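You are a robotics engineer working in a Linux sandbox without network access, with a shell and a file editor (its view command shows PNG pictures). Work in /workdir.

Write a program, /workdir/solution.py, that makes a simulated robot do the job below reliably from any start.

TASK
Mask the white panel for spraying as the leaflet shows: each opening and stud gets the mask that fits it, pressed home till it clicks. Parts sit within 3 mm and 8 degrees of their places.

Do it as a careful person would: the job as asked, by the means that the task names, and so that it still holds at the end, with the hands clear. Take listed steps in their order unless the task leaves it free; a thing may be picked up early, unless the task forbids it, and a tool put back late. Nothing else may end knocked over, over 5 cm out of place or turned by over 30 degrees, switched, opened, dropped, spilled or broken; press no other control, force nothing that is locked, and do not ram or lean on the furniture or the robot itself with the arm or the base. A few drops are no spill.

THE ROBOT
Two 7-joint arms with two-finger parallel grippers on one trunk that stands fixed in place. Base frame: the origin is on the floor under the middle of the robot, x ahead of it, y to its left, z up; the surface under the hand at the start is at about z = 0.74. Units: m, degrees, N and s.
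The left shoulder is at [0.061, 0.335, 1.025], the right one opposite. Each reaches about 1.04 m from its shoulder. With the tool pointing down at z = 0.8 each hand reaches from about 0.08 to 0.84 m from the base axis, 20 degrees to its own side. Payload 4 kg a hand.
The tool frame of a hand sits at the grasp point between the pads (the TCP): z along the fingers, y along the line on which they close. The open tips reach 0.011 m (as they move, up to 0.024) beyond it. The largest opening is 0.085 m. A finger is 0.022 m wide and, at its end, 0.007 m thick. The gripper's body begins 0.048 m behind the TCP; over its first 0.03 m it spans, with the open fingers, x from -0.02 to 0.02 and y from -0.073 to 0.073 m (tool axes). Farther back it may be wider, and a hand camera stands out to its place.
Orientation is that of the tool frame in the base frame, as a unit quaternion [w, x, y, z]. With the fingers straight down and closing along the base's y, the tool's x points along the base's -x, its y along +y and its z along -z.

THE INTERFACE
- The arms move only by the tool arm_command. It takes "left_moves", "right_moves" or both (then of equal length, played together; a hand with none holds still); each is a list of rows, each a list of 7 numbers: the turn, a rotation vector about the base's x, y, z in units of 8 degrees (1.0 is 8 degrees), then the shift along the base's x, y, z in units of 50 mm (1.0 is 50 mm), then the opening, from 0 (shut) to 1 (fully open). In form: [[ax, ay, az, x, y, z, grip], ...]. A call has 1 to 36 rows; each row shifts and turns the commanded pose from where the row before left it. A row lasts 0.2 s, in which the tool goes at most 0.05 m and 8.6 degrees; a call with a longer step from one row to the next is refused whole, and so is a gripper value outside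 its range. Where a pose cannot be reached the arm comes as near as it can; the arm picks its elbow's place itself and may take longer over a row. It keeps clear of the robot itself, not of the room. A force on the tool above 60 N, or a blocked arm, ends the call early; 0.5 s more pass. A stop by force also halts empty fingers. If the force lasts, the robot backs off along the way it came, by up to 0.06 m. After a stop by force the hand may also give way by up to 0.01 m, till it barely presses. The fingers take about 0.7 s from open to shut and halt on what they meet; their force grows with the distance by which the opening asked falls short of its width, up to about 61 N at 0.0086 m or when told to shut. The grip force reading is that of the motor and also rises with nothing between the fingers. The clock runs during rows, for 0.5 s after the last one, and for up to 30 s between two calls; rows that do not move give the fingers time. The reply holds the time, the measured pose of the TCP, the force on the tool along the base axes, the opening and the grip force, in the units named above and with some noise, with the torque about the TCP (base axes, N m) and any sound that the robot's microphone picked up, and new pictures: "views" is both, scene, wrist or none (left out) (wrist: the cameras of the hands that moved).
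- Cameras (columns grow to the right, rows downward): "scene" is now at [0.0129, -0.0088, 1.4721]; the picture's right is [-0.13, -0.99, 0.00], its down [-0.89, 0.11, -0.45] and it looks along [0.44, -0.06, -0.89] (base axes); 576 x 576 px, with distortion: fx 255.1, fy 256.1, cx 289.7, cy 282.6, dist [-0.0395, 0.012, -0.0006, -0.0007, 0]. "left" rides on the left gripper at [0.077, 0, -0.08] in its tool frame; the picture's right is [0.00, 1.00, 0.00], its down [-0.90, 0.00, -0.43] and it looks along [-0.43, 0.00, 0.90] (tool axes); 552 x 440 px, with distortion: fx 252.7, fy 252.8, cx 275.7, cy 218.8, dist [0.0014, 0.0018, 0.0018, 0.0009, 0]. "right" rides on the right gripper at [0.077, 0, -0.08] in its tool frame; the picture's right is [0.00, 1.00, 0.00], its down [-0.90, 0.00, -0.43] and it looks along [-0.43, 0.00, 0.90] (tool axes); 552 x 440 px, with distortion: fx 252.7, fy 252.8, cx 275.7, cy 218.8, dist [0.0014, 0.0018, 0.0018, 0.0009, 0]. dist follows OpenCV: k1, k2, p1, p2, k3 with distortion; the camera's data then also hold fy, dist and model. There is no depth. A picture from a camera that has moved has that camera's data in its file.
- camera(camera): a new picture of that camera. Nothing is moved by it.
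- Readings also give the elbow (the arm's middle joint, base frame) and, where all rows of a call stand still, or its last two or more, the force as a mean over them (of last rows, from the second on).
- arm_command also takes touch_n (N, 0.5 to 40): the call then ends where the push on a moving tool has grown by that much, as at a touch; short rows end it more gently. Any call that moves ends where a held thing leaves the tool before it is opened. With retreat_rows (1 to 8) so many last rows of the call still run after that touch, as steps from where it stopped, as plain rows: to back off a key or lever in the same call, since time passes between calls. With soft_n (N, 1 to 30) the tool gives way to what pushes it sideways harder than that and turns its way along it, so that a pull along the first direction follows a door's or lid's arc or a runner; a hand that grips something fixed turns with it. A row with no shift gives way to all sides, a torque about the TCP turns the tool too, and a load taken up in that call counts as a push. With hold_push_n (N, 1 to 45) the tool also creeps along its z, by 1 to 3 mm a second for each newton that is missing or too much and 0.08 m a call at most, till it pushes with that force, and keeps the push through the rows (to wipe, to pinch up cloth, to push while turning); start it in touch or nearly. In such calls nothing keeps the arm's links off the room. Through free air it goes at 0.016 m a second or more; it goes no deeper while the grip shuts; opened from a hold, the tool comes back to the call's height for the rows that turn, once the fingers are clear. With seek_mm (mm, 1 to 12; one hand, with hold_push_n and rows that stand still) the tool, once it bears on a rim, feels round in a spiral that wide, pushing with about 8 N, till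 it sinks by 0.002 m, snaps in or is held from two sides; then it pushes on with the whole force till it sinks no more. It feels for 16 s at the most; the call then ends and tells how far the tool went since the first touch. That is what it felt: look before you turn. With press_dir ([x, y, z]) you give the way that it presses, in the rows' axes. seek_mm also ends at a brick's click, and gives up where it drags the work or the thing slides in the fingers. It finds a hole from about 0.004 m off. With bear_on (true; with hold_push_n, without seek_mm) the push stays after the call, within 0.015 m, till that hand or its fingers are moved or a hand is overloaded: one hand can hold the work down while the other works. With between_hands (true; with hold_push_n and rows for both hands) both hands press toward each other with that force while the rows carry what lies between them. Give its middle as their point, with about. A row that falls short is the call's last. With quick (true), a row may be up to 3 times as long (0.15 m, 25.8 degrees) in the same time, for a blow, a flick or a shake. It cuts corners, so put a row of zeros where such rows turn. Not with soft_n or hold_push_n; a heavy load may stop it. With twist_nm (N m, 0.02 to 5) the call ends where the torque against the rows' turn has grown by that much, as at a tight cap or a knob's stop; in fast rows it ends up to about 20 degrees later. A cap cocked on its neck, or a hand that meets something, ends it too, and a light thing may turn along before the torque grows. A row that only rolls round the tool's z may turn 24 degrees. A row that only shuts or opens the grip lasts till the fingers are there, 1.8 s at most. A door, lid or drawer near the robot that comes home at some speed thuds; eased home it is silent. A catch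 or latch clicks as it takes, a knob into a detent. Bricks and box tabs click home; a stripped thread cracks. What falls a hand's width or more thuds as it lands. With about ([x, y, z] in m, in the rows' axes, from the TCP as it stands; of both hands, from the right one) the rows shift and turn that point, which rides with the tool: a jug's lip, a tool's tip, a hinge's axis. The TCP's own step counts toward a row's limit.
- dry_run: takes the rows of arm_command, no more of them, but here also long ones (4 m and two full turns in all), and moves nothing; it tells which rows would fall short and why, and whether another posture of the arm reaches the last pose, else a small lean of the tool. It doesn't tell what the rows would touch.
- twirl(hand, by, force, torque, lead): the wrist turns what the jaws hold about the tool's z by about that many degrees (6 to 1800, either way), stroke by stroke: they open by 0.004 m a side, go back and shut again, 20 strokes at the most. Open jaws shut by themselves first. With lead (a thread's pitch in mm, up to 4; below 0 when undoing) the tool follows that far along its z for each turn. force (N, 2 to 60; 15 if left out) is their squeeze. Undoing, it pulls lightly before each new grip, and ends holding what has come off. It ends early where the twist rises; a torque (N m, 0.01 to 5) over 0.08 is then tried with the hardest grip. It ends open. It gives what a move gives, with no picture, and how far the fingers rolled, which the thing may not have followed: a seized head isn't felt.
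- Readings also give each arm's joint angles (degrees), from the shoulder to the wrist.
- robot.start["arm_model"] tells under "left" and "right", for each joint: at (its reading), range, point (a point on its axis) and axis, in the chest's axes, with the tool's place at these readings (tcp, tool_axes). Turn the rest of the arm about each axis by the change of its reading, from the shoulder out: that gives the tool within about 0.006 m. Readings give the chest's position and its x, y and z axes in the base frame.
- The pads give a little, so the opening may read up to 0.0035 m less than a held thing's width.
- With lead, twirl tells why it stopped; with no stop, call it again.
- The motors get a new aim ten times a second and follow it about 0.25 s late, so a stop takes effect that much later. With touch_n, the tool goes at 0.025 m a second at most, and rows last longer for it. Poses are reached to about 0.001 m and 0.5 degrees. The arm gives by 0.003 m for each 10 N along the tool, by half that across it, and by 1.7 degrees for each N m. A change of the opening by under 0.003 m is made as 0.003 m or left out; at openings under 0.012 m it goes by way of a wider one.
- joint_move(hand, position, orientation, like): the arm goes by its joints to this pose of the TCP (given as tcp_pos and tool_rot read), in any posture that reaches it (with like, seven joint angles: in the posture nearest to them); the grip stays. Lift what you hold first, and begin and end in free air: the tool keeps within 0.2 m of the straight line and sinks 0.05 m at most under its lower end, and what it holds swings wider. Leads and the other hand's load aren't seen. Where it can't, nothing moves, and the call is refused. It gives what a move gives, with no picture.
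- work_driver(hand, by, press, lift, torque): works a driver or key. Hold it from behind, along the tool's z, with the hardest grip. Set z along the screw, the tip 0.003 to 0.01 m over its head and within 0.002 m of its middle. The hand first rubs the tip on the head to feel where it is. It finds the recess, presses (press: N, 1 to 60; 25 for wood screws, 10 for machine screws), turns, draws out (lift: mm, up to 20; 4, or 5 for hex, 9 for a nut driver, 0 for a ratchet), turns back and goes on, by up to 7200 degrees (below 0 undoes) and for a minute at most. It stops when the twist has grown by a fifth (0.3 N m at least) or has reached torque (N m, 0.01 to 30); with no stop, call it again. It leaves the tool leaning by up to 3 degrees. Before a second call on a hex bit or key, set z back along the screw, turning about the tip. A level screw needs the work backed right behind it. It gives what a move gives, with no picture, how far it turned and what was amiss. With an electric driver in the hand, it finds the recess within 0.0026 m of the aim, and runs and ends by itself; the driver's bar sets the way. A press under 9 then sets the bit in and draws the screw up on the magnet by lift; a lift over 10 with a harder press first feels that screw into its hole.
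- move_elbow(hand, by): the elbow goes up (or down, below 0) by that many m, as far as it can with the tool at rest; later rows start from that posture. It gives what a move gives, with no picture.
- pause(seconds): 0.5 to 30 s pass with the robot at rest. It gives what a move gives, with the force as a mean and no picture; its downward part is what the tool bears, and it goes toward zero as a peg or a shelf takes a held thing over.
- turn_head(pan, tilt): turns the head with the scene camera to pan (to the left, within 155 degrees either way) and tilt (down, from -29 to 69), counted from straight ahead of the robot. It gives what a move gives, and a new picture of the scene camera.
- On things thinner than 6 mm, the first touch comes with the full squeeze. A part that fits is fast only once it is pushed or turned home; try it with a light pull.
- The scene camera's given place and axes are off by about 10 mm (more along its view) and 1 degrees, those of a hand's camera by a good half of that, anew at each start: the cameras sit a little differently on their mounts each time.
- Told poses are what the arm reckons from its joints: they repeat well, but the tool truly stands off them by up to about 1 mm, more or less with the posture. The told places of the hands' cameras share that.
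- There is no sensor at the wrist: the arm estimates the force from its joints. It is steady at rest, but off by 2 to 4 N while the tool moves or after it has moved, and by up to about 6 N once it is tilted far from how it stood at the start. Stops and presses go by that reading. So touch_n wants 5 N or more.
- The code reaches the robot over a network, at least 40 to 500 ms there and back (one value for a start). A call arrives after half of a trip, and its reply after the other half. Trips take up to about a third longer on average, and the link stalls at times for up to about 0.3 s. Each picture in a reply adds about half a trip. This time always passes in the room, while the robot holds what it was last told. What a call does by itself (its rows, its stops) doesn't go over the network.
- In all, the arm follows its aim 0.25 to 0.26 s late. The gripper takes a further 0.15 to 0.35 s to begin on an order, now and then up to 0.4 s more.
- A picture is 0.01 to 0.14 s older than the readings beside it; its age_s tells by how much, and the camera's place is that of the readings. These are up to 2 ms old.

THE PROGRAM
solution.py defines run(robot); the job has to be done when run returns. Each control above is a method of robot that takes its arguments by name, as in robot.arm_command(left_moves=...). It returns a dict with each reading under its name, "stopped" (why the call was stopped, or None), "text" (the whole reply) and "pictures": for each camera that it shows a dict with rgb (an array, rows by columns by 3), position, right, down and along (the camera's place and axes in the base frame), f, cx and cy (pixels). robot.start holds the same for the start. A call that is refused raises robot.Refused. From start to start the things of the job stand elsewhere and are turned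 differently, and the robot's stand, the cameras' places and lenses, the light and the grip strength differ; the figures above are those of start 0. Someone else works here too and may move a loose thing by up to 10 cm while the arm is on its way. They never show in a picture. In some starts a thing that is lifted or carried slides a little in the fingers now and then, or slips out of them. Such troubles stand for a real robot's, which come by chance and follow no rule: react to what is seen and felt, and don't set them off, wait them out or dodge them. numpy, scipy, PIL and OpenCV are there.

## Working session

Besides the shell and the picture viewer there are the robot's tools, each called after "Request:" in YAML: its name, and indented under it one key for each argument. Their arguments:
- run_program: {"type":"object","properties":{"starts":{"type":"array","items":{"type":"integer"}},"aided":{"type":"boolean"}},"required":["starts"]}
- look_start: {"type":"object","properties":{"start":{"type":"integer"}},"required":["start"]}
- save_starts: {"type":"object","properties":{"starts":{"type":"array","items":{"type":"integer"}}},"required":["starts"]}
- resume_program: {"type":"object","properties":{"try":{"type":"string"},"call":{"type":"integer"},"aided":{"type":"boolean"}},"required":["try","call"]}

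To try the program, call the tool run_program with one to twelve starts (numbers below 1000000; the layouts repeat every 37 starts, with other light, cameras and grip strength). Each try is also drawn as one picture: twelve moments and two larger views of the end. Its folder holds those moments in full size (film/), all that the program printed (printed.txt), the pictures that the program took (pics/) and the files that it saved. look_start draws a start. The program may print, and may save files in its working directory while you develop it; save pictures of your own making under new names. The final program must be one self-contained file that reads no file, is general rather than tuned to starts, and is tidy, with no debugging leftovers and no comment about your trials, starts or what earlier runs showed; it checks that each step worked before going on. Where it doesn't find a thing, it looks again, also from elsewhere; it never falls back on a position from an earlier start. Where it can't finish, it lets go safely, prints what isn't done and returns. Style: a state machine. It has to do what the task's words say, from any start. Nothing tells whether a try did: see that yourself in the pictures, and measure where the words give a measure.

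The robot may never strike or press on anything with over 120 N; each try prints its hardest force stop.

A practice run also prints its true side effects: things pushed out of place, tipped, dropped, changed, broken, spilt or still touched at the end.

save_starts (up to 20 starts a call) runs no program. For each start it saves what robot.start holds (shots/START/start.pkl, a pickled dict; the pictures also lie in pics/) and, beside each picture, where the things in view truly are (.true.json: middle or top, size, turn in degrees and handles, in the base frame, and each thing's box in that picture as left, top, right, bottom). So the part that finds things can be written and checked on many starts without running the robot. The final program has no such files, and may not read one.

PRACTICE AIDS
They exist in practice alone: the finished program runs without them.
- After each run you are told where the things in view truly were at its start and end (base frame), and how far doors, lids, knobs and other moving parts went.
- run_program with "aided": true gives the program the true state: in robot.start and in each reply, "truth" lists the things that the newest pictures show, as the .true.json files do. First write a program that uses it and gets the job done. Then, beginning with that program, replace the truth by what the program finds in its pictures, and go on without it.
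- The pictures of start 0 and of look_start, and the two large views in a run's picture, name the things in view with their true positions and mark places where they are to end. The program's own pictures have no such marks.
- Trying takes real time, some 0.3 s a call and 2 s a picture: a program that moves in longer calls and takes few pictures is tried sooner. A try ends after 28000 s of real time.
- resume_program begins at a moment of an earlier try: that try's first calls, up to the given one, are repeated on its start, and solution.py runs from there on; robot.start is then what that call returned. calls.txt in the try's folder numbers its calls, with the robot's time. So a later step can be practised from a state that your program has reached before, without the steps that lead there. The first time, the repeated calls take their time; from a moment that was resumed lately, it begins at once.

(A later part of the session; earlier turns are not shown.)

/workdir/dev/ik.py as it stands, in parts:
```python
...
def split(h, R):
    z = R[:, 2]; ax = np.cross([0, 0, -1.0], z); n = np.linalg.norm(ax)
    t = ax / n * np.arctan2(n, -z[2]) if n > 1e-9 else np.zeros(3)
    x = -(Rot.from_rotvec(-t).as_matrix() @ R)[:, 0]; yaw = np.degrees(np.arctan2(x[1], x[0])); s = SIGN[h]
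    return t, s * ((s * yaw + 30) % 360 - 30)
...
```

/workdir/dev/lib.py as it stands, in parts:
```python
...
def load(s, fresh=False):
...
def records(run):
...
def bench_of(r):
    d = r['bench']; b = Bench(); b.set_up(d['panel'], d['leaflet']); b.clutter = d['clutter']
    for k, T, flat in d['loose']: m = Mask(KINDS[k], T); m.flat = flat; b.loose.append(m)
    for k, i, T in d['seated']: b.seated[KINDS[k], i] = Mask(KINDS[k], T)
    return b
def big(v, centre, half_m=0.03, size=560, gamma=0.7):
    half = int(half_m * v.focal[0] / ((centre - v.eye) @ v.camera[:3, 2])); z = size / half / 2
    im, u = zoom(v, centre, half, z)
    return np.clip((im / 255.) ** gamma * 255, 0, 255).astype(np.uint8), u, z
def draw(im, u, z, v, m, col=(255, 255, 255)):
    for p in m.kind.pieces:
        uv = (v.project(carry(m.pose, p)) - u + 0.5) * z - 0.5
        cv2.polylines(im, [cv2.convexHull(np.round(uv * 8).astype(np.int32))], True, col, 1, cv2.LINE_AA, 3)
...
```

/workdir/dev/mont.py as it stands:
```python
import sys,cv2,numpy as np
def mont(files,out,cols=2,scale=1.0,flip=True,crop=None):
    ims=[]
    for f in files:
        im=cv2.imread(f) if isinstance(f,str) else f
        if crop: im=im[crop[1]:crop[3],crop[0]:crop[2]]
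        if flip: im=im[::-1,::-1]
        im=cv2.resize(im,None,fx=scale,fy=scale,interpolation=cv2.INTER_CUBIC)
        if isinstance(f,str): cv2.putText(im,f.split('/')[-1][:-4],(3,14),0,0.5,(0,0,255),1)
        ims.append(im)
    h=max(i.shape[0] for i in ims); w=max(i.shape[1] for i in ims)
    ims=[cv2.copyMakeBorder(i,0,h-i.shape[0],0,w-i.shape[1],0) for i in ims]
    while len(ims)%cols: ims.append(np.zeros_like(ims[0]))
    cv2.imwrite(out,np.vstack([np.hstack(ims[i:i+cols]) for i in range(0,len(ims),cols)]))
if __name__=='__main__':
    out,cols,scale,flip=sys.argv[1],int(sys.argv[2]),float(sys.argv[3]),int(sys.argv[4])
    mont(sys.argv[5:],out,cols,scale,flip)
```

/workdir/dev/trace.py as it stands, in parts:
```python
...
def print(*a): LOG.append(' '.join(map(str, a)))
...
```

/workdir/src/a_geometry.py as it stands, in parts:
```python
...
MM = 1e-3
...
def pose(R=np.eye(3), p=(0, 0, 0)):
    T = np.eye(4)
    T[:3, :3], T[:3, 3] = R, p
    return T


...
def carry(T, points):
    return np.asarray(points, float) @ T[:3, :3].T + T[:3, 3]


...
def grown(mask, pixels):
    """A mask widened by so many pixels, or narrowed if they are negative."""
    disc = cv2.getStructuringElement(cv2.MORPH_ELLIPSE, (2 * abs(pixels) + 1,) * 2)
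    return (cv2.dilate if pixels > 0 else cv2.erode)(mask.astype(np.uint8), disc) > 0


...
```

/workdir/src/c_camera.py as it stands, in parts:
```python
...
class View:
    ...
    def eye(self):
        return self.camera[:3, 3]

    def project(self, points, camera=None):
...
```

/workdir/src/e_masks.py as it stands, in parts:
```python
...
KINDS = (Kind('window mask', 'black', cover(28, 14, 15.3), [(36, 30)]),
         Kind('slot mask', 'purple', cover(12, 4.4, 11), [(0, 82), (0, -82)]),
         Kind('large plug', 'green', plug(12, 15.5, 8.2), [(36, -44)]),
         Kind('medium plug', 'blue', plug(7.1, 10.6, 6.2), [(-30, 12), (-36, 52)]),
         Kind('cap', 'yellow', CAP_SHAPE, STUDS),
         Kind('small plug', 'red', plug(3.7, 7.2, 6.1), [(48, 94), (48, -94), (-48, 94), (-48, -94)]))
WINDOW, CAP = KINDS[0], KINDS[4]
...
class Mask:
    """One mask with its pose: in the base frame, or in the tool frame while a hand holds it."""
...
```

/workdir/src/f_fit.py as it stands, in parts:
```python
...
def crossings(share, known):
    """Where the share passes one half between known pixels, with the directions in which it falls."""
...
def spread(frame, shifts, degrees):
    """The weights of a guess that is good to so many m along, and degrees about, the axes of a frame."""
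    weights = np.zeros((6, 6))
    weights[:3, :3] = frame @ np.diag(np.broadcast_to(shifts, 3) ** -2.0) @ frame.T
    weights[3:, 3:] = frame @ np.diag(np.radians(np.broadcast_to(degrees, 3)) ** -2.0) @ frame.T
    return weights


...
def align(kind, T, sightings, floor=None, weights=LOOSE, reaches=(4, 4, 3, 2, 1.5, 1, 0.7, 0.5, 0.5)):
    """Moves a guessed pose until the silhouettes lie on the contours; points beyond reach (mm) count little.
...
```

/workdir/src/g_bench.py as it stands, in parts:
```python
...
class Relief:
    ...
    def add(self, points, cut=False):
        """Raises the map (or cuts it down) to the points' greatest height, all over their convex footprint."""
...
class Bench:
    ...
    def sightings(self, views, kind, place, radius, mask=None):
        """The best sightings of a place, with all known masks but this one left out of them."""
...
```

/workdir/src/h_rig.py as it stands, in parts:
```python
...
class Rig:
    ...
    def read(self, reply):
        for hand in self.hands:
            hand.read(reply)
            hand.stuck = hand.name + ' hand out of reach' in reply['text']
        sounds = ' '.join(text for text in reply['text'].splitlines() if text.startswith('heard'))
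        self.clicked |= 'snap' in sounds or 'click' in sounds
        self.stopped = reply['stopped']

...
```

View /tmp/w3.png

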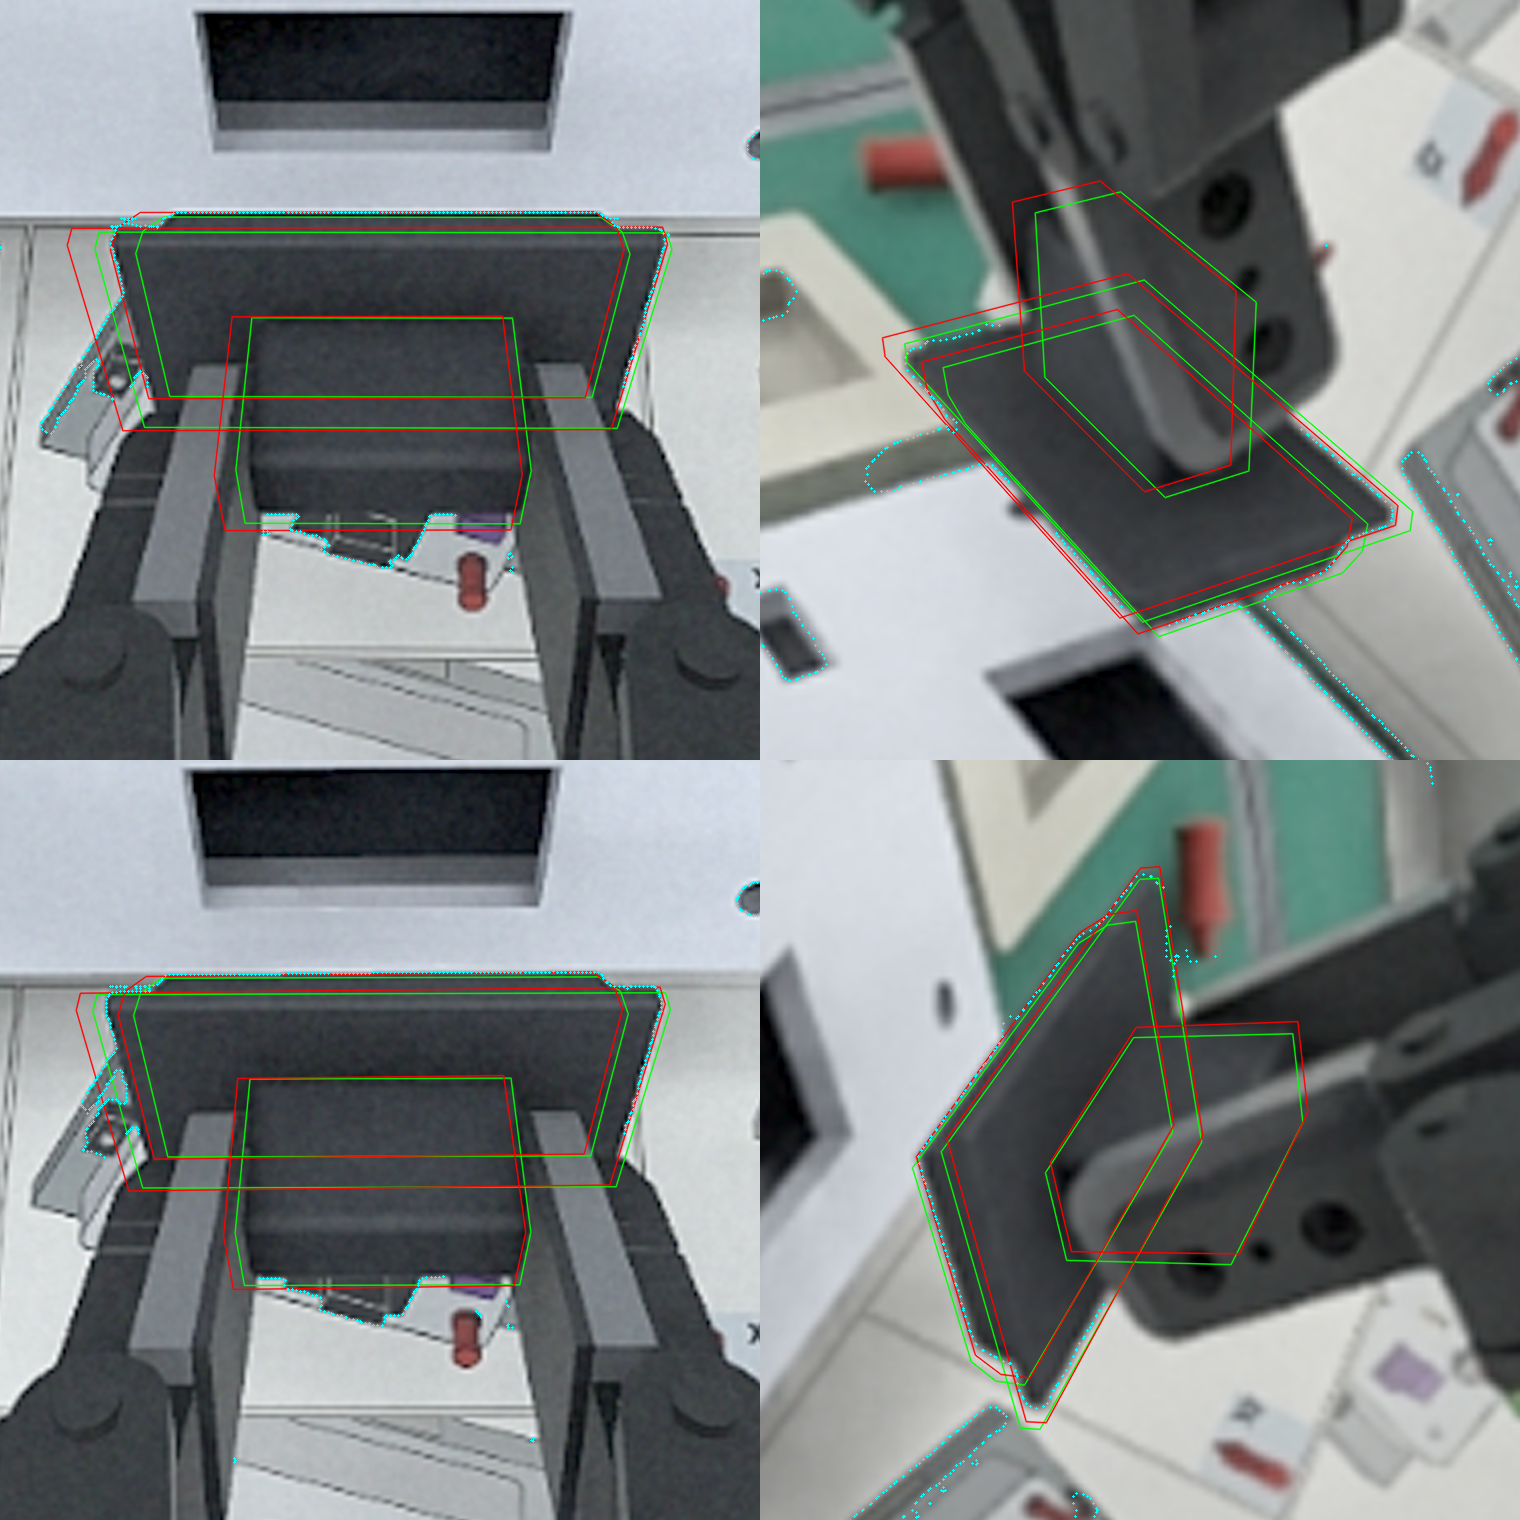

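```bash
cd /workdir; python - <<'EOF'
import json,glob,collections
S=collections.defaultdict(set)
for f in sorted(glob.glob('shots/*/pics/*.true.json')):
    t=json.load(open(f))
    for o in (t['things'] if isinstance(t,dict) else t):
        if 'size' in o: S[o['name']].add(tuple(o['size']))
for k,v in S.items(): print(k,list(v)[:8],len(v))
t=json.load(open(sorted(glob.glob('shots/0/pics/*.true.json'))[0])); print([o for o in (t['things'] if isinstance(t,dict) else t) if 'window' in o['name']])
EOF
cat src/c_camera.py; sed -n 1,60p src/d_panel.py
```

```text
window mask [(0.063, 0.035, 0.03)] 1
slot mask [(0.031, 0.016, 0.03)] 1
large masking plug [(0.031, 0.031, 0.033)] 1
medium masking plug [(0.021, 0.021, 0.033)] 1
masking cap [(0.013, 0.013, 0.024)] 1
small masking plug [(0.014, 0.014, 0.033)] 1
sample cover [(0.072, 0.025, 0.031)] 1
retaining ring [(0.045, 0.045, 0.017)] 1
leaflet [(0.42, 0.193, 0.265)] 1
clogged nozzle [(0.016, 0.016, 0.035)] 1
air cap [(0.034, 0.034, 0.036)] 1
[{'name': 'window mask', 'centre': [0.461, 0.229, 0.755], 'size': [0.063, 0.035, 0.03], 'yaw': -7.0, 'tilt': 0, 'foot_top_z': [0.74, 0.77], 'box': [353, 132, 387, 176]}]


# ---------------------------------------------------------------- cameras

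# Colours relative to the panel's white, with the least and the most light that each may get.
PALETTE = {'black': ((0.21, 0.21, 0.22), 0.0, 2.1), 'purple': ((0.58, 0.38, 0.73), 0.2, 1.5),
           'green': ((0.33, 0.7, 0.28), 0.15, 1.6), 'blue': ((0.22, 0.39, 0.68), 0.2, 1.6),
           'yellow': ((0.97, 0.82, 0.23), 0.15, 1.4), 'red': ((0.82, 0.28, 0.25), 0.15, 1.5),
           'table': ((0.28, 0.54, 0.45), 0.2, 1.6), 'rack': ((0.94, 0.9, 0.81), 0.45, 1.3),
           'white': ((0.98, 1, 1.02), 0.45, 1.4)}


class View:
    """One picture with its camera: x to the right, y down, z along the view."""

    def __init__(self, picture, hand, hands):
        self.hand = hand
        self.rgb = np.asarray(picture['rgb'])
        u, _, vt = np.linalg.svd(np.array([picture['right'], picture['down'], picture['along']]).T)
        self.told = pose(u @ vt, picture['position'])
        self.focal = np.array([picture['f'], picture.get('fy', picture['f'])])
        self.centre = np.array([picture['cx'], picture['cy']])
        self.dist = np.array(picture.get('dist', [0] * 5), float)
        self.size = np.array(self.rgb.shape[1::-1])
        self.tool = hand.pose
        self.grippers = [(each.pose, hand_boxes(each.opening)) for each in hands]
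        self.local, self.doubt = np.eye(4), 1.2 * MM
        self.classes = None

    @property
    def camera(self):
        return self.told @ self.hand.mount_error @ self.local

    @property
    def eye(self):
        return self.camera[:3, 3]

    def project(self, points, camera=None):
        camera = self.camera if camera is None else camera
        q = (np.asarray(points, float) - camera[:3, 3]) @ camera[:3, :3]
        depth = np.maximum(q[..., 2], 1e-3)
        x, y = np.clip(q[..., 0] / depth, -2, 2), np.clip(q[..., 1] / depth, -2, 2)
        k1, k2, p1, p2, k3 = self.dist
        r2 = x * x + y * y
        k = 1 + r2 * (k1 + r2 * (k2 + r2 * k3))
        bent = [x * k + 2 * p1 * x * y + p2 * (r2 + 2 * x * x), y * k + p1 * (r2 + 2 * y * y) + 2 * p2 * x * y]
        return np.stack(bent, -1) * self.focal + self.centre

    def flatten(self, pixels):
        """Pixels as points on the plane at unit depth."""
        K = np.array([[self.focal[0], 0, self.centre[0]], [0, self.focal[1], self.centre[1]], [0, 0, 1]])
        return cv2.undistortPoints(np.asarray(pixels, float).reshape(-1, 1, 2), K, self.dist)[:, 0]

    def rays(self, pixels):
        flat = self.flatten(pixels)
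        rays = np.column_stack([flat, np.ones(len(flat))]) @ self.camera[:3, :3].T
        return rays / np.linalg.norm(rays, axis=1)[:, None]

    def inside(self, pixels, border=0):
        return np.all((pixels >= border) & (pixels <= self.size - 1 - border), axis=-1)

    def sample(self, image, points):
        """The image's values where a grid of points in the room shows."""
        uv = self.project(points).astype(np.float32)
        return cv2.remap(image, uv[..., 0], uv[..., 1], cv2.INTER_LINEAR)

    def shows(self, colour):
        """The pixels that have this colour of the palette."""
        if self.classes is None:
            rgb = cv2.GaussianBlur((self.rgb / self.hand.white).astype(np.float32), (0, 0), 0.7)
            power, misses = (rgb ** 2).sum(2), []
            for shade, least, most in PALETTE.values():
                along = rgb @ np.float32(unit(shade))
                light = np.clip(along, least * norm(shade), most * norm(shade))
                misses.append(power - 2 * light * along + light ** 2)
            self.classes = np.argmin(misses, 0).astype(np.uint8)
        return self.classes == list(PALETTE).index(colour)

    def to_solids(self, rays, solids, around, radius):
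        """How far rays run to those boxes of the solids that come near the line of sight to a place."""
        distance = np.full(len(rays), np.inf)
        for frame, boxes in solids:
            eye, place = carry(inverse(frame), [self.eye, around])
            middles, sizes = boxes.mean(1) - eye, np.linalg.norm(boxes[:, 1] - boxes[:, 0], axis=1)
            near = np.linalg.norm(np.cross(middles, unit(place - eye)), axis=1) < sizes / 2 + radius
            distance = np.minimum(distance, first_hit(eye, rays @ frame[:3, :3], boxes[near]))
        return distance


def level_grid(xs, ys, z):
    gx, gy = np.meshgrid(xs, ys, indexing='ij')
    return np.stack([gx, gy, np.full_like(gx, z)], -1)


# ---------------------------------------------------------------- landmarks: the panel, the racks, the pads

PANEL_TOP = TABLE_Z + 42 * MM
PANEL_HALF = (65, 110)
ROUND_HOLES = ((48, 94, 3.7), (48, -94, 3.7), (-48, 94, 3.7), (-48, -94, 3.7),
               (36, -44, 12), (-30, 12, 7), (-36, 52, 7))
SQUARE_HOLES = ((36, 30, 14, 28), (0, 82, 4.4, 12.1), (0, -82, 4.4, 12.1))
RACKS, RACK_LEVEL = ((-25, 225, 100, 55), (-25, -225, 100, 55)), -28
ARM_SLACK = np.array([0.7, 0.7, 0.7, 3, 3, 3]) * MM
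MOUNT_SLACK = np.array([8, 8, 8, 20, 20, 20]) * MM


def edge(start, end, dark, spacing):
    """Marks along an edge given in mm. Each is a point, the edge's direction, and the way to its dark side."""
    points = np.linspace(start, end, int(3 + norm(np.subtract(end, start)) / spacing))
    return [(point * MM, unit(np.subtract(end, start)), dark) for point in points]


def rectangle(x, y, hx, hy, z, outward, corner, spacing):
    marks = []
    for n, reach, length in ((X, hx, hy), (-X, hx, hy), (Y, hy, hx), (-Y, hy, hx)):
        middle, span = (x, y, z) + n * (reach + 0.15 * outward), np.cross(Z, n) * (length - corner)
        marks += edge(middle - span, middle + span, outward * n, spacing)
    return marks


def panel_marks():
    marks = rectangle(0, 0, *PANEL_HALF, 0, 1, 12, 8)
    for hole in SQUARE_HOLES:
        marks += rectangle(*hole, 0, -1, 2, 8)
    for x, y, r in ROUND_HOLES:
        for a in np.linspace(0, 2 * np.pi, int(10 + 2 * r), endpoint=False):
            n = spin(Z * a) @ X
            marks.append((((x, y, 0) + (r - 0.15) * n) * MM, np.cross(Z, n), -n))
    return marks


def pad_marks(side):
    """The edges of a fully open finger's pad, in the tool frame."""
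    inner, backing, outer = 42.5 * side, 43.85 * side, 49 * side
    return (edge((-10.8, inner, -22), (-10.8, inner, 6), X, 3) + edge((-7, inner, 11), (7, inner, 11), -Z, 2)
            + edge((11, backing, -23), (11, backing, 7), -side * Y, 3)
            + edge((11, outer, -23), (11, outer, -2), side * Y, 3))


PANEL_MARKS = np.array(panel_marks())
BENCH_MARKS = np.array(panel_marks() + [mark for rack in RACKS for mark in rectangle(*rack, RACK_LEVEL, 1, 12, 8)])
PAD_MARKS = np.array(pad_marks(1) + pad_marks(-1))


def panel_template(yaw):
    grid = level_grid(np.arange(-90.0, 91), np.arange(-130.0, 131), 0) @ spin(Z * yaw)
    x, y = grid[..., 0], grid[..., 1]
    shade = np.where((abs(x) < PANEL_HALF[0]) & (abs(y) < PANEL_HALF[1]), 1, 0.4)
    for a, b, r in ROUND_HOLES:
        shade[np.hypot(x - a, y - b) < r] = 0
    for a, b, hx, hy in SQUARE_HOLES:
        shade[(abs(x - a) < hx) & (abs(y - b) < hy)] = 0
```

```bash
cd /workdir/dev; cat > w4.py <<'EOF'
from lib import *
ims=[]
for run,call in (('052_start374',28),('054_start384',28),('054_start380',27)):
  for r in records(run):
    if r['state']!='seat' or r['load'][1]!=0 or len(r['views'])<2 or r['call']!=call: continue
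    b=bench_of(r); v=r['views'][:2]; hand=v[0].hand
    kind=KINDS[0]; guess=Mask(kind,hand.pose@r['load'][2])
    S=b.sightings(v,kind,guess.middle,kind.radius+12*MM)
    f=align(kind,guess.pose,S,None,spread(hand.pose[:3,:3],(5*MM,MM,5*MM),(1,0.4,1)))
    for s in S:
        im,u,z=big(s.view,guess.middle,0.045,600)
        draw(im,u,z,s.view,guess,(0,255,0)); draw(im,u,z,s.view,f,(0,0,255))
        pts,_=crossings(s.share,grown(s.known,-1))
        for q in ((pts+s.corner-u+0.5)*z-0.5): cv2.circle(im,tuple(np.round(q).astype(int)),1,(255,255,0),-1)
        ims.append(im)
cv2.imwrite('/tmp/w3.png',np.vstack([np.hstack(ims[0::2]),np.hstack(ims[1::2])]))
EOF
python w4.py
```

```text
(no output)
```

View /tmp/w3.png

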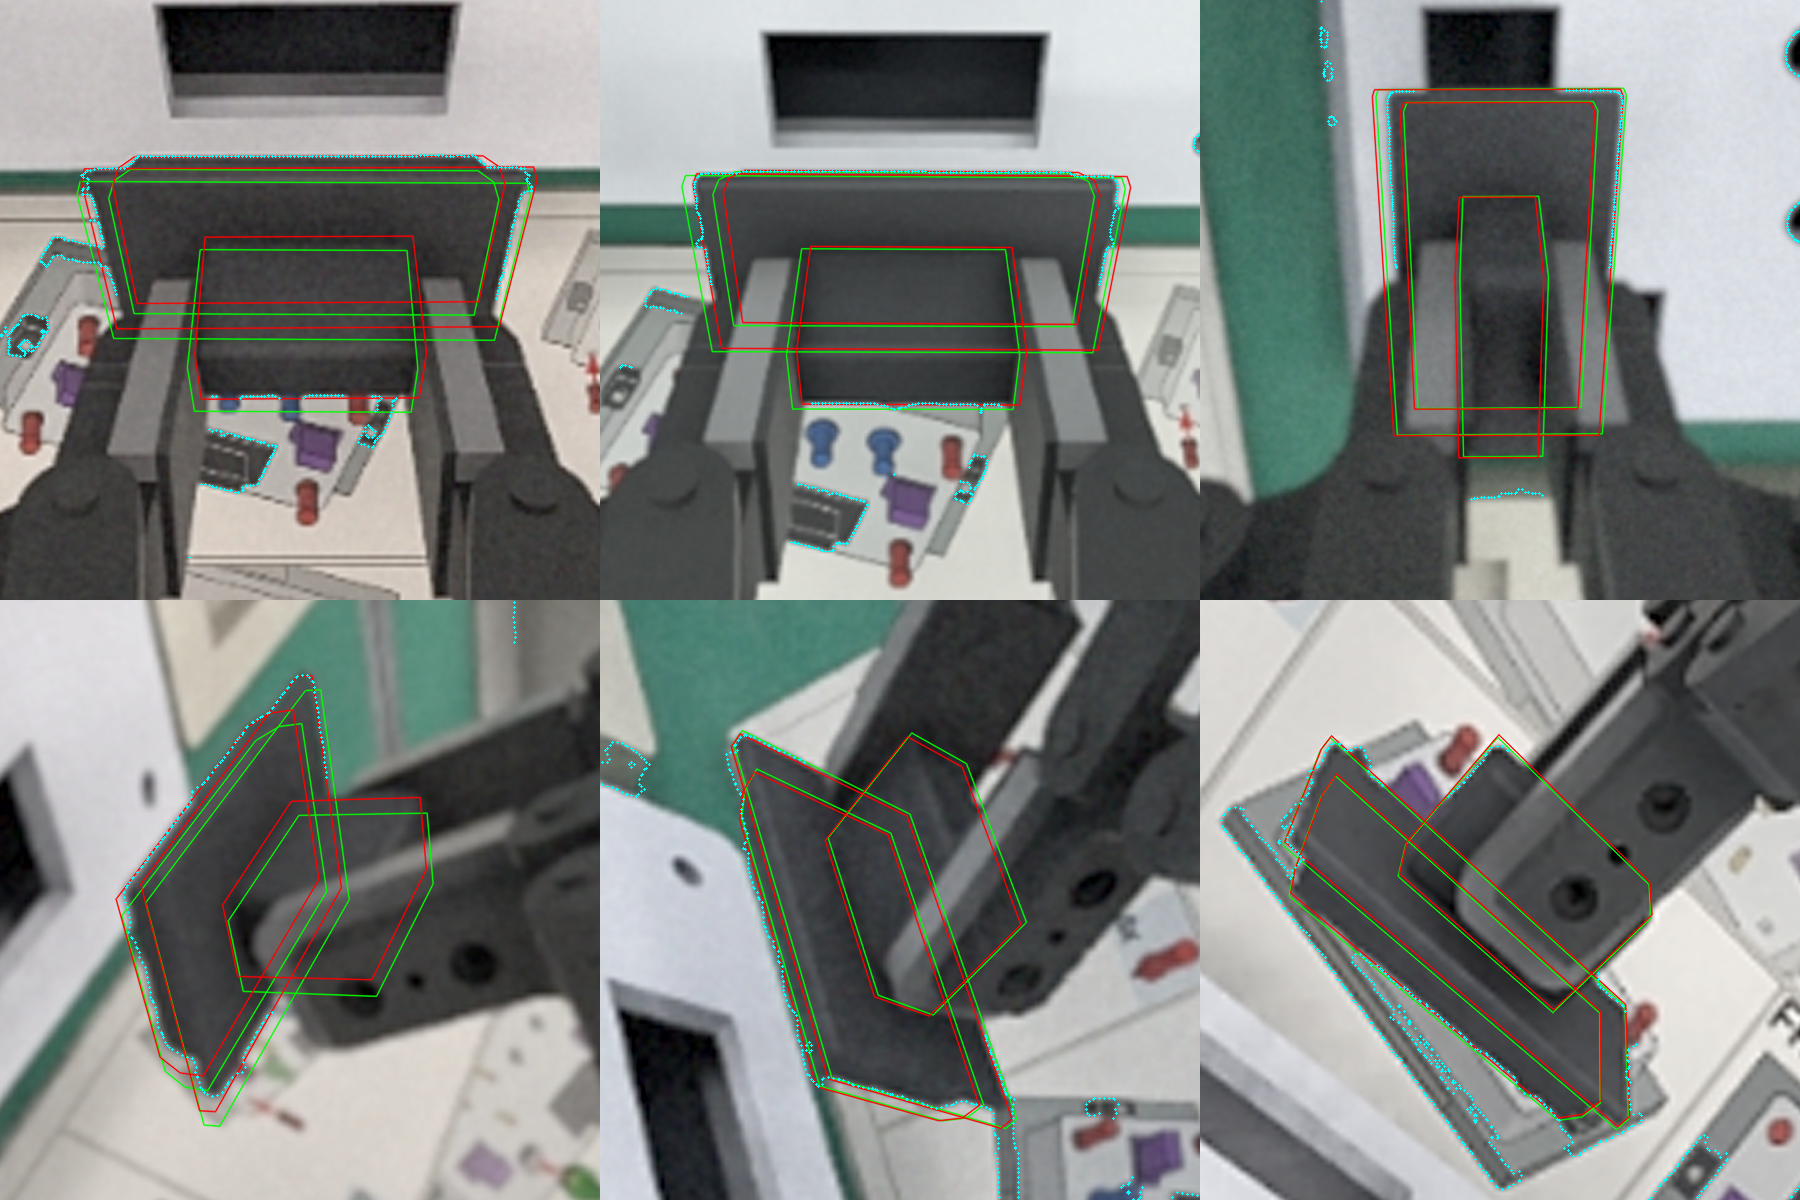

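```bash
cd /workdir/dev; cat > w5.py <<'EOF'
from lib import *
for run,call in (('052_start374',28),('054_start384',28),('054_start380',27),('054_start386',27)):
  for r in records(run):
    if r['state']!='seat' or r['load'][1]!=0 or len(r['views'])<2 or r['call']!=call: continue
    v=r['views'][0]; hand=v.hand
    T=hand.pose@r['load'][2]
    long=abs(r['load'][2][1,0])>0.7
    print(run,'white',hand.white)
    for sgn in (1,-1):
        far=np.sign((T[:3,1] if long else T[:3,0])@(T[:3,3]-v.eye))
        p=np.array([31.5*sgn,far*4,2.5] if long else [far*20,17.5*sgn,2.5])*MM
        uv=v.project(carry(T,p)); x,y=np.round(uv).astype(int)
        print(uv, 'x from',x-8, v.rgb[y-1:y+2,x-8:x+9].mean((0,2)).round().astype(int))
EOF
python w5.py
```

```text
052_start374 white [221. 212. 212.]
[219.7736 252.4575] x from 212 [141 146 142 133 126 125 125 124 125 126 131 107  47  31  33  29  27]
[329.3484 252.9307] x from 321 [ 28  30  28  29  28  31 100 193 187 187 187 186 190 191 189 187 186]
054_start384 white [204. 211. 213.]
[330.7191 264.1251] x from 323 [ 28  29  31  32  31  47 115 177 179 176 177 178 179 179 180 180 182]
[213.97   263.6949] x from 206 [109 116 132 138 143 154 162 165 171 181 185 150  65  29  33  32  32]
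054_start380 white [204. 209. 217.]
[310.6072 295.3795] x from 303 [96 97 97 97 98 99 98 97 98 97 93 79 55 36 32 34 35]
[248.4173 295.7798] x from 240 [31 34 32 33 33 32 31 29 31 30 28 31 45 70 90 95 94]
054_start386 white [202. 214. 229.]
[341.1104 255.4572] x from 333 [ 29  30  32  29  28  23  41 184 200 161 165  80 201 193 191 192 191]
[216.7444 255.2305] x from 209 [120  73  46  61  41  42  48  47  48  61  60  78  37  32  36  33  33]
```

```bash
cd /workdir/dev; cat > squash.py <<'EOF'
from lib import *
import copy, collections
from multiprocessing import Pool
def squashed(kind, held, s, b=1.0):
    k=copy.copy(kind)
    y=held[1,:3]; x=np.cross(y,Z); 
    M=np.eye(3)+(s-1)*np.outer(y,y)+(b-1)*np.outer(x,x)
    k.pieces=[p@M for p in kind.pieces]
    return k
SS=(1.0,0.98,0.96,0.94,0.92,0.9,0.87,0.84)
def one(run):
    out=[]
    for r in records(run):
        if r['state']!='seat' or len(r['views'])<2 or r['load'][1]==4: continue
        b=bench_of(r); v=r['views'][:2]; hand=v[0].hand
        kind=KINDS[r['load'][1]]; held=r['load'][2]; guess=Mask(kind,hand.pose@held)
        S=b.sightings(v,kind,guess.middle,kind.radius+12*MM)
        if len(S)<2: continue
        sc=[align(squashed(kind,held,s),guess.pose,S,None,spread(hand.pose[:3,:3],(5*MM,MM,5*MM),(1,0.4 if kind is WINDOW else 2,1))).score for s in SS]
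        out.append((kind.name+('' if kind.round else ' long' if abs(held[1,0])>0.7 else ' thin'),sc))
    return out
runs=[d.split('/')[-2] for d in sorted(glob.glob('/workdir/runs/05[014]_*/records.pkl'))]
with Pool(8) as p: res=sum(p.map(one,runs),[])
G=collections.defaultdict(list)
for k,sc in res: G[k].append(sc)
print(SS)
for k,v in G.items():
    v=np.array(v); print(k,len(v),np.median(v-v[:,:1],0).round(3),np.median(v[:,0]).round(3),np.bincount(v.argmax(1),minlength=len(SS)))
EOF
nproc; time OMP_NUM_THREADS=1 python squash.py
```

```text
2
(1.0, 0.98, 0.96, 0.94, 0.92, 0.9, 0.87, 0.84)
window mask thin 11 [0. 0. 0. 0. 0. 0. 0. 0.] 0.861 [11  0  0  0  0  0  0  0]
slot mask thin 23 [0. 0. 0. 0. 0. 0. 0. 0.] 0.925 [23  0  0  0  0  0  0  0]
large plug 13 [0. 0. 0. 0. 0. 0. 0. 0.] 0.946 [13  0  0  0  0  0  0  0]
medium plug 27 [0. 0. 0. 0. 0. 0. 0. 0.] 0.934 [27  0  0  0  0  0  0  0]
small plug 52 [0. 0. 0. 0. 0. 0. 0. 0.] 0.928 [52  0  0  0  0  0  0  0]
window mask long 5 [0. 0. 0. 0. 0. 0. 0. 0.] 0.93 [5 0 0 0 0 0 0 0]
slot mask long 5 [0. 0. 0. 0. 0. 0. 0. 0.] 0.955 [5 0 0 0 0 0 0 0]
real	0m16.514s
user	0m29.346s
sys	0m2.318s
```

```bash
cd /workdir/dev; python - <<'EOF'
s=open('squash.py').read()
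s=s.replace("""        sc=[align(squashed(kind,held,s),guess.pose,S,None,spread(hand.pose[:3,:3],(5*MM,MM,5*MM),(1,0.4 if kind is WINDOW else 2,1))).score for s in SS]
""","""        sc=[]
        for s in SS:
            k=squashed(kind,held,s)
            for q in S: q.kind=k
            sc.append(align(k,guess.pose,S,None,spread(hand.pose[:3,:3],(5*MM,MM,5*MM),(1,0.4 if kind is WINDOW else 2,1))).score)
""").replace("Pool(8)","Pool(2)")
open('squash.py','w').write(s)
EOF
time OMP_NUM_THREADS=1 python squash.py; grep -h "SEAT" ../runs/054*/log.txt | awk '{print $6}' | sort -n | uniq -c | tr '\n' ' '
```

```text
(1.0, 0.98, 0.96, 0.94, 0.92, 0.9, 0.87, 0.84)
window mask thin 11 [ 0.     0.013  0.024  0.027  0.016  0.002 -0.021 -0.033] 0.861 [0 0 1 9 1 0 0 0]
slot mask thin 23 [ 0.     0.004  0.006  0.006  0.005  0.003 -0.004 -0.014] 0.925 [ 0  0  7 10  5  1  0  0]
large plug 13 [ 0.     0.004  0.006  0.008  0.008  0.007  0.003 -0.003] 0.946 [0 0 3 3 5 0 1 1]
medium plug 27 [0.    0.004 0.009 0.012 0.014 0.015 0.013 0.01 ] 0.934 [ 0  1  1  1  6 10  7  1]
small plug 52 [0.    0.002 0.003 0.006 0.006 0.006 0.006 0.002] 0.928 [ 0  1  4  5  8 13 13  8]
window mask long 5 [ 0.     0.009  0.021  0.019 -0.016 -0.033 -0.054 -0.062] 0.93 [0 0 5 0 0 0 0 0]
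slot mask long 5 [ 0.     0.005  0.009  0.011  0.007  0.003 -0.008 -0.029] 0.955 [1 0 1 3 0 0 0 0]
      1 9.1       3 9.6       2 9.7       4 9.9       2 10.0       3 10.3       2 10.4       5 10.9       2 11.2       2 11.3      13 11.5       3 11.6      10 11.7       4 11.8      23 12.0       2 12.1       1 12.5       1 14.9       1 15.1       4 15.2       1 15.3       1 22.1       2 22.4       1 23.2       1 30.4       2 30.7       1 32.0 
real	0m16.135s
user	0m27.852s
sys	0m0.645s
```

```bash
cd /workdir; cat dev/ed.py; grep -n "WINDOW\|as_held" src/*.py dev/trace.py; cd dev; sed -e "s/r\['state'\]!='seat'/r['state']!='hand_over'/" -e "s/(5\*MM,MM,5\*MM)/(5*MM,0.1*MM,5*MM)/" -e "s/guess=Mask(kind,hand.pose@held)/guess=Mask(kind,hand.pose@held); v[0].doubt,v[1].doubt=0.6*MM,1.8*MM/" squash.py > squash2.py; OMP_NUM_THREADS=1 python squash2.py
```

```text
def sub(f, a, b):
    f = '/workdir/src/' + [x for x in __import__('os').listdir('/workdir/src') if x.startswith(f)][0] if len(f) == 1 else f
    s = open(f).read(); assert s.count(a) == 1, (f, s.count(a), a); open(f, 'w').write(s.replace(a, b))
def between(f, a, b, new):
    """replaces from the start of a up to the start of b (or to the end)"""
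    f = '/workdir/src/' + [x for x in __import__('os').listdir('/workdir/src') if x.startswith(f)][0] if len(f) == 1 else f
    s = open(f).read(); assert s.count(a) == 1, (f, s.count(a), a); i = s.index(a); j = s.index(b, i + 1) if b else len(s)
    open(f, 'w').write(s[:i] + new + s[j:])
src/e_masks.py:65:WINDOW, CAP = KINDS[0], KINDS[4]
src/e_masks.py:74:def as_held(kind, opening):
src/f_fit.py:58:        hidden |= view.to_solids(rays, view.grippers, place, radius) < self.distance + (1 if kind is WINDOW else 0.012)
src/f_fit.py:59:        if kind is WINDOW:
src/f_fit.py:72:        self.share = matte((view.rgb[window] / view.hand.white).astype(np.float32), colour, kind is not WINDOW)
src/g_bench.py:172:        sunken = kind is not WINDOW and self.in_trough(place) and (mask is None or mask.flat)
src/g_bench.py:208:            if len(points) < (175 if kind is WINDOW else 15):
src/j_job.py:133:        load, kind = hand.load, as_held(hand.load.kind, hand.opening)
src/j_job.py:139:        for pitch, slide, doubt in ((0, 0, 0.4 if kind is WINDOW else 2),) + swings:
(1.0, 0.98, 0.96, 0.94, 0.92, 0.9, 0.87, 0.84)
slot mask long 26 [ 0.     0.002  0.002 -0.001 -0.004 -0.008 -0.017 -0.02 ] 0.858 [ 3 12  7  3  1  0  0  0]
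medium plug 30 [ 0.     0.003  0.004  0.003 -0.001 -0.005 -0.016 -0.033] 0.787 [4 5 8 6 4 1 1 1]
small plug 55 [ 0.     0.003  0.006  0.008  0.007  0.003 -0.007 -0.025] 0.843 [ 0 10  9 21 13  2  0  0]
window mask long 12 [0.    0.004 0.007 0.01  0.014 0.021 0.023 0.031] 0.845 [1 0 0 0 2 0 1 8]
```

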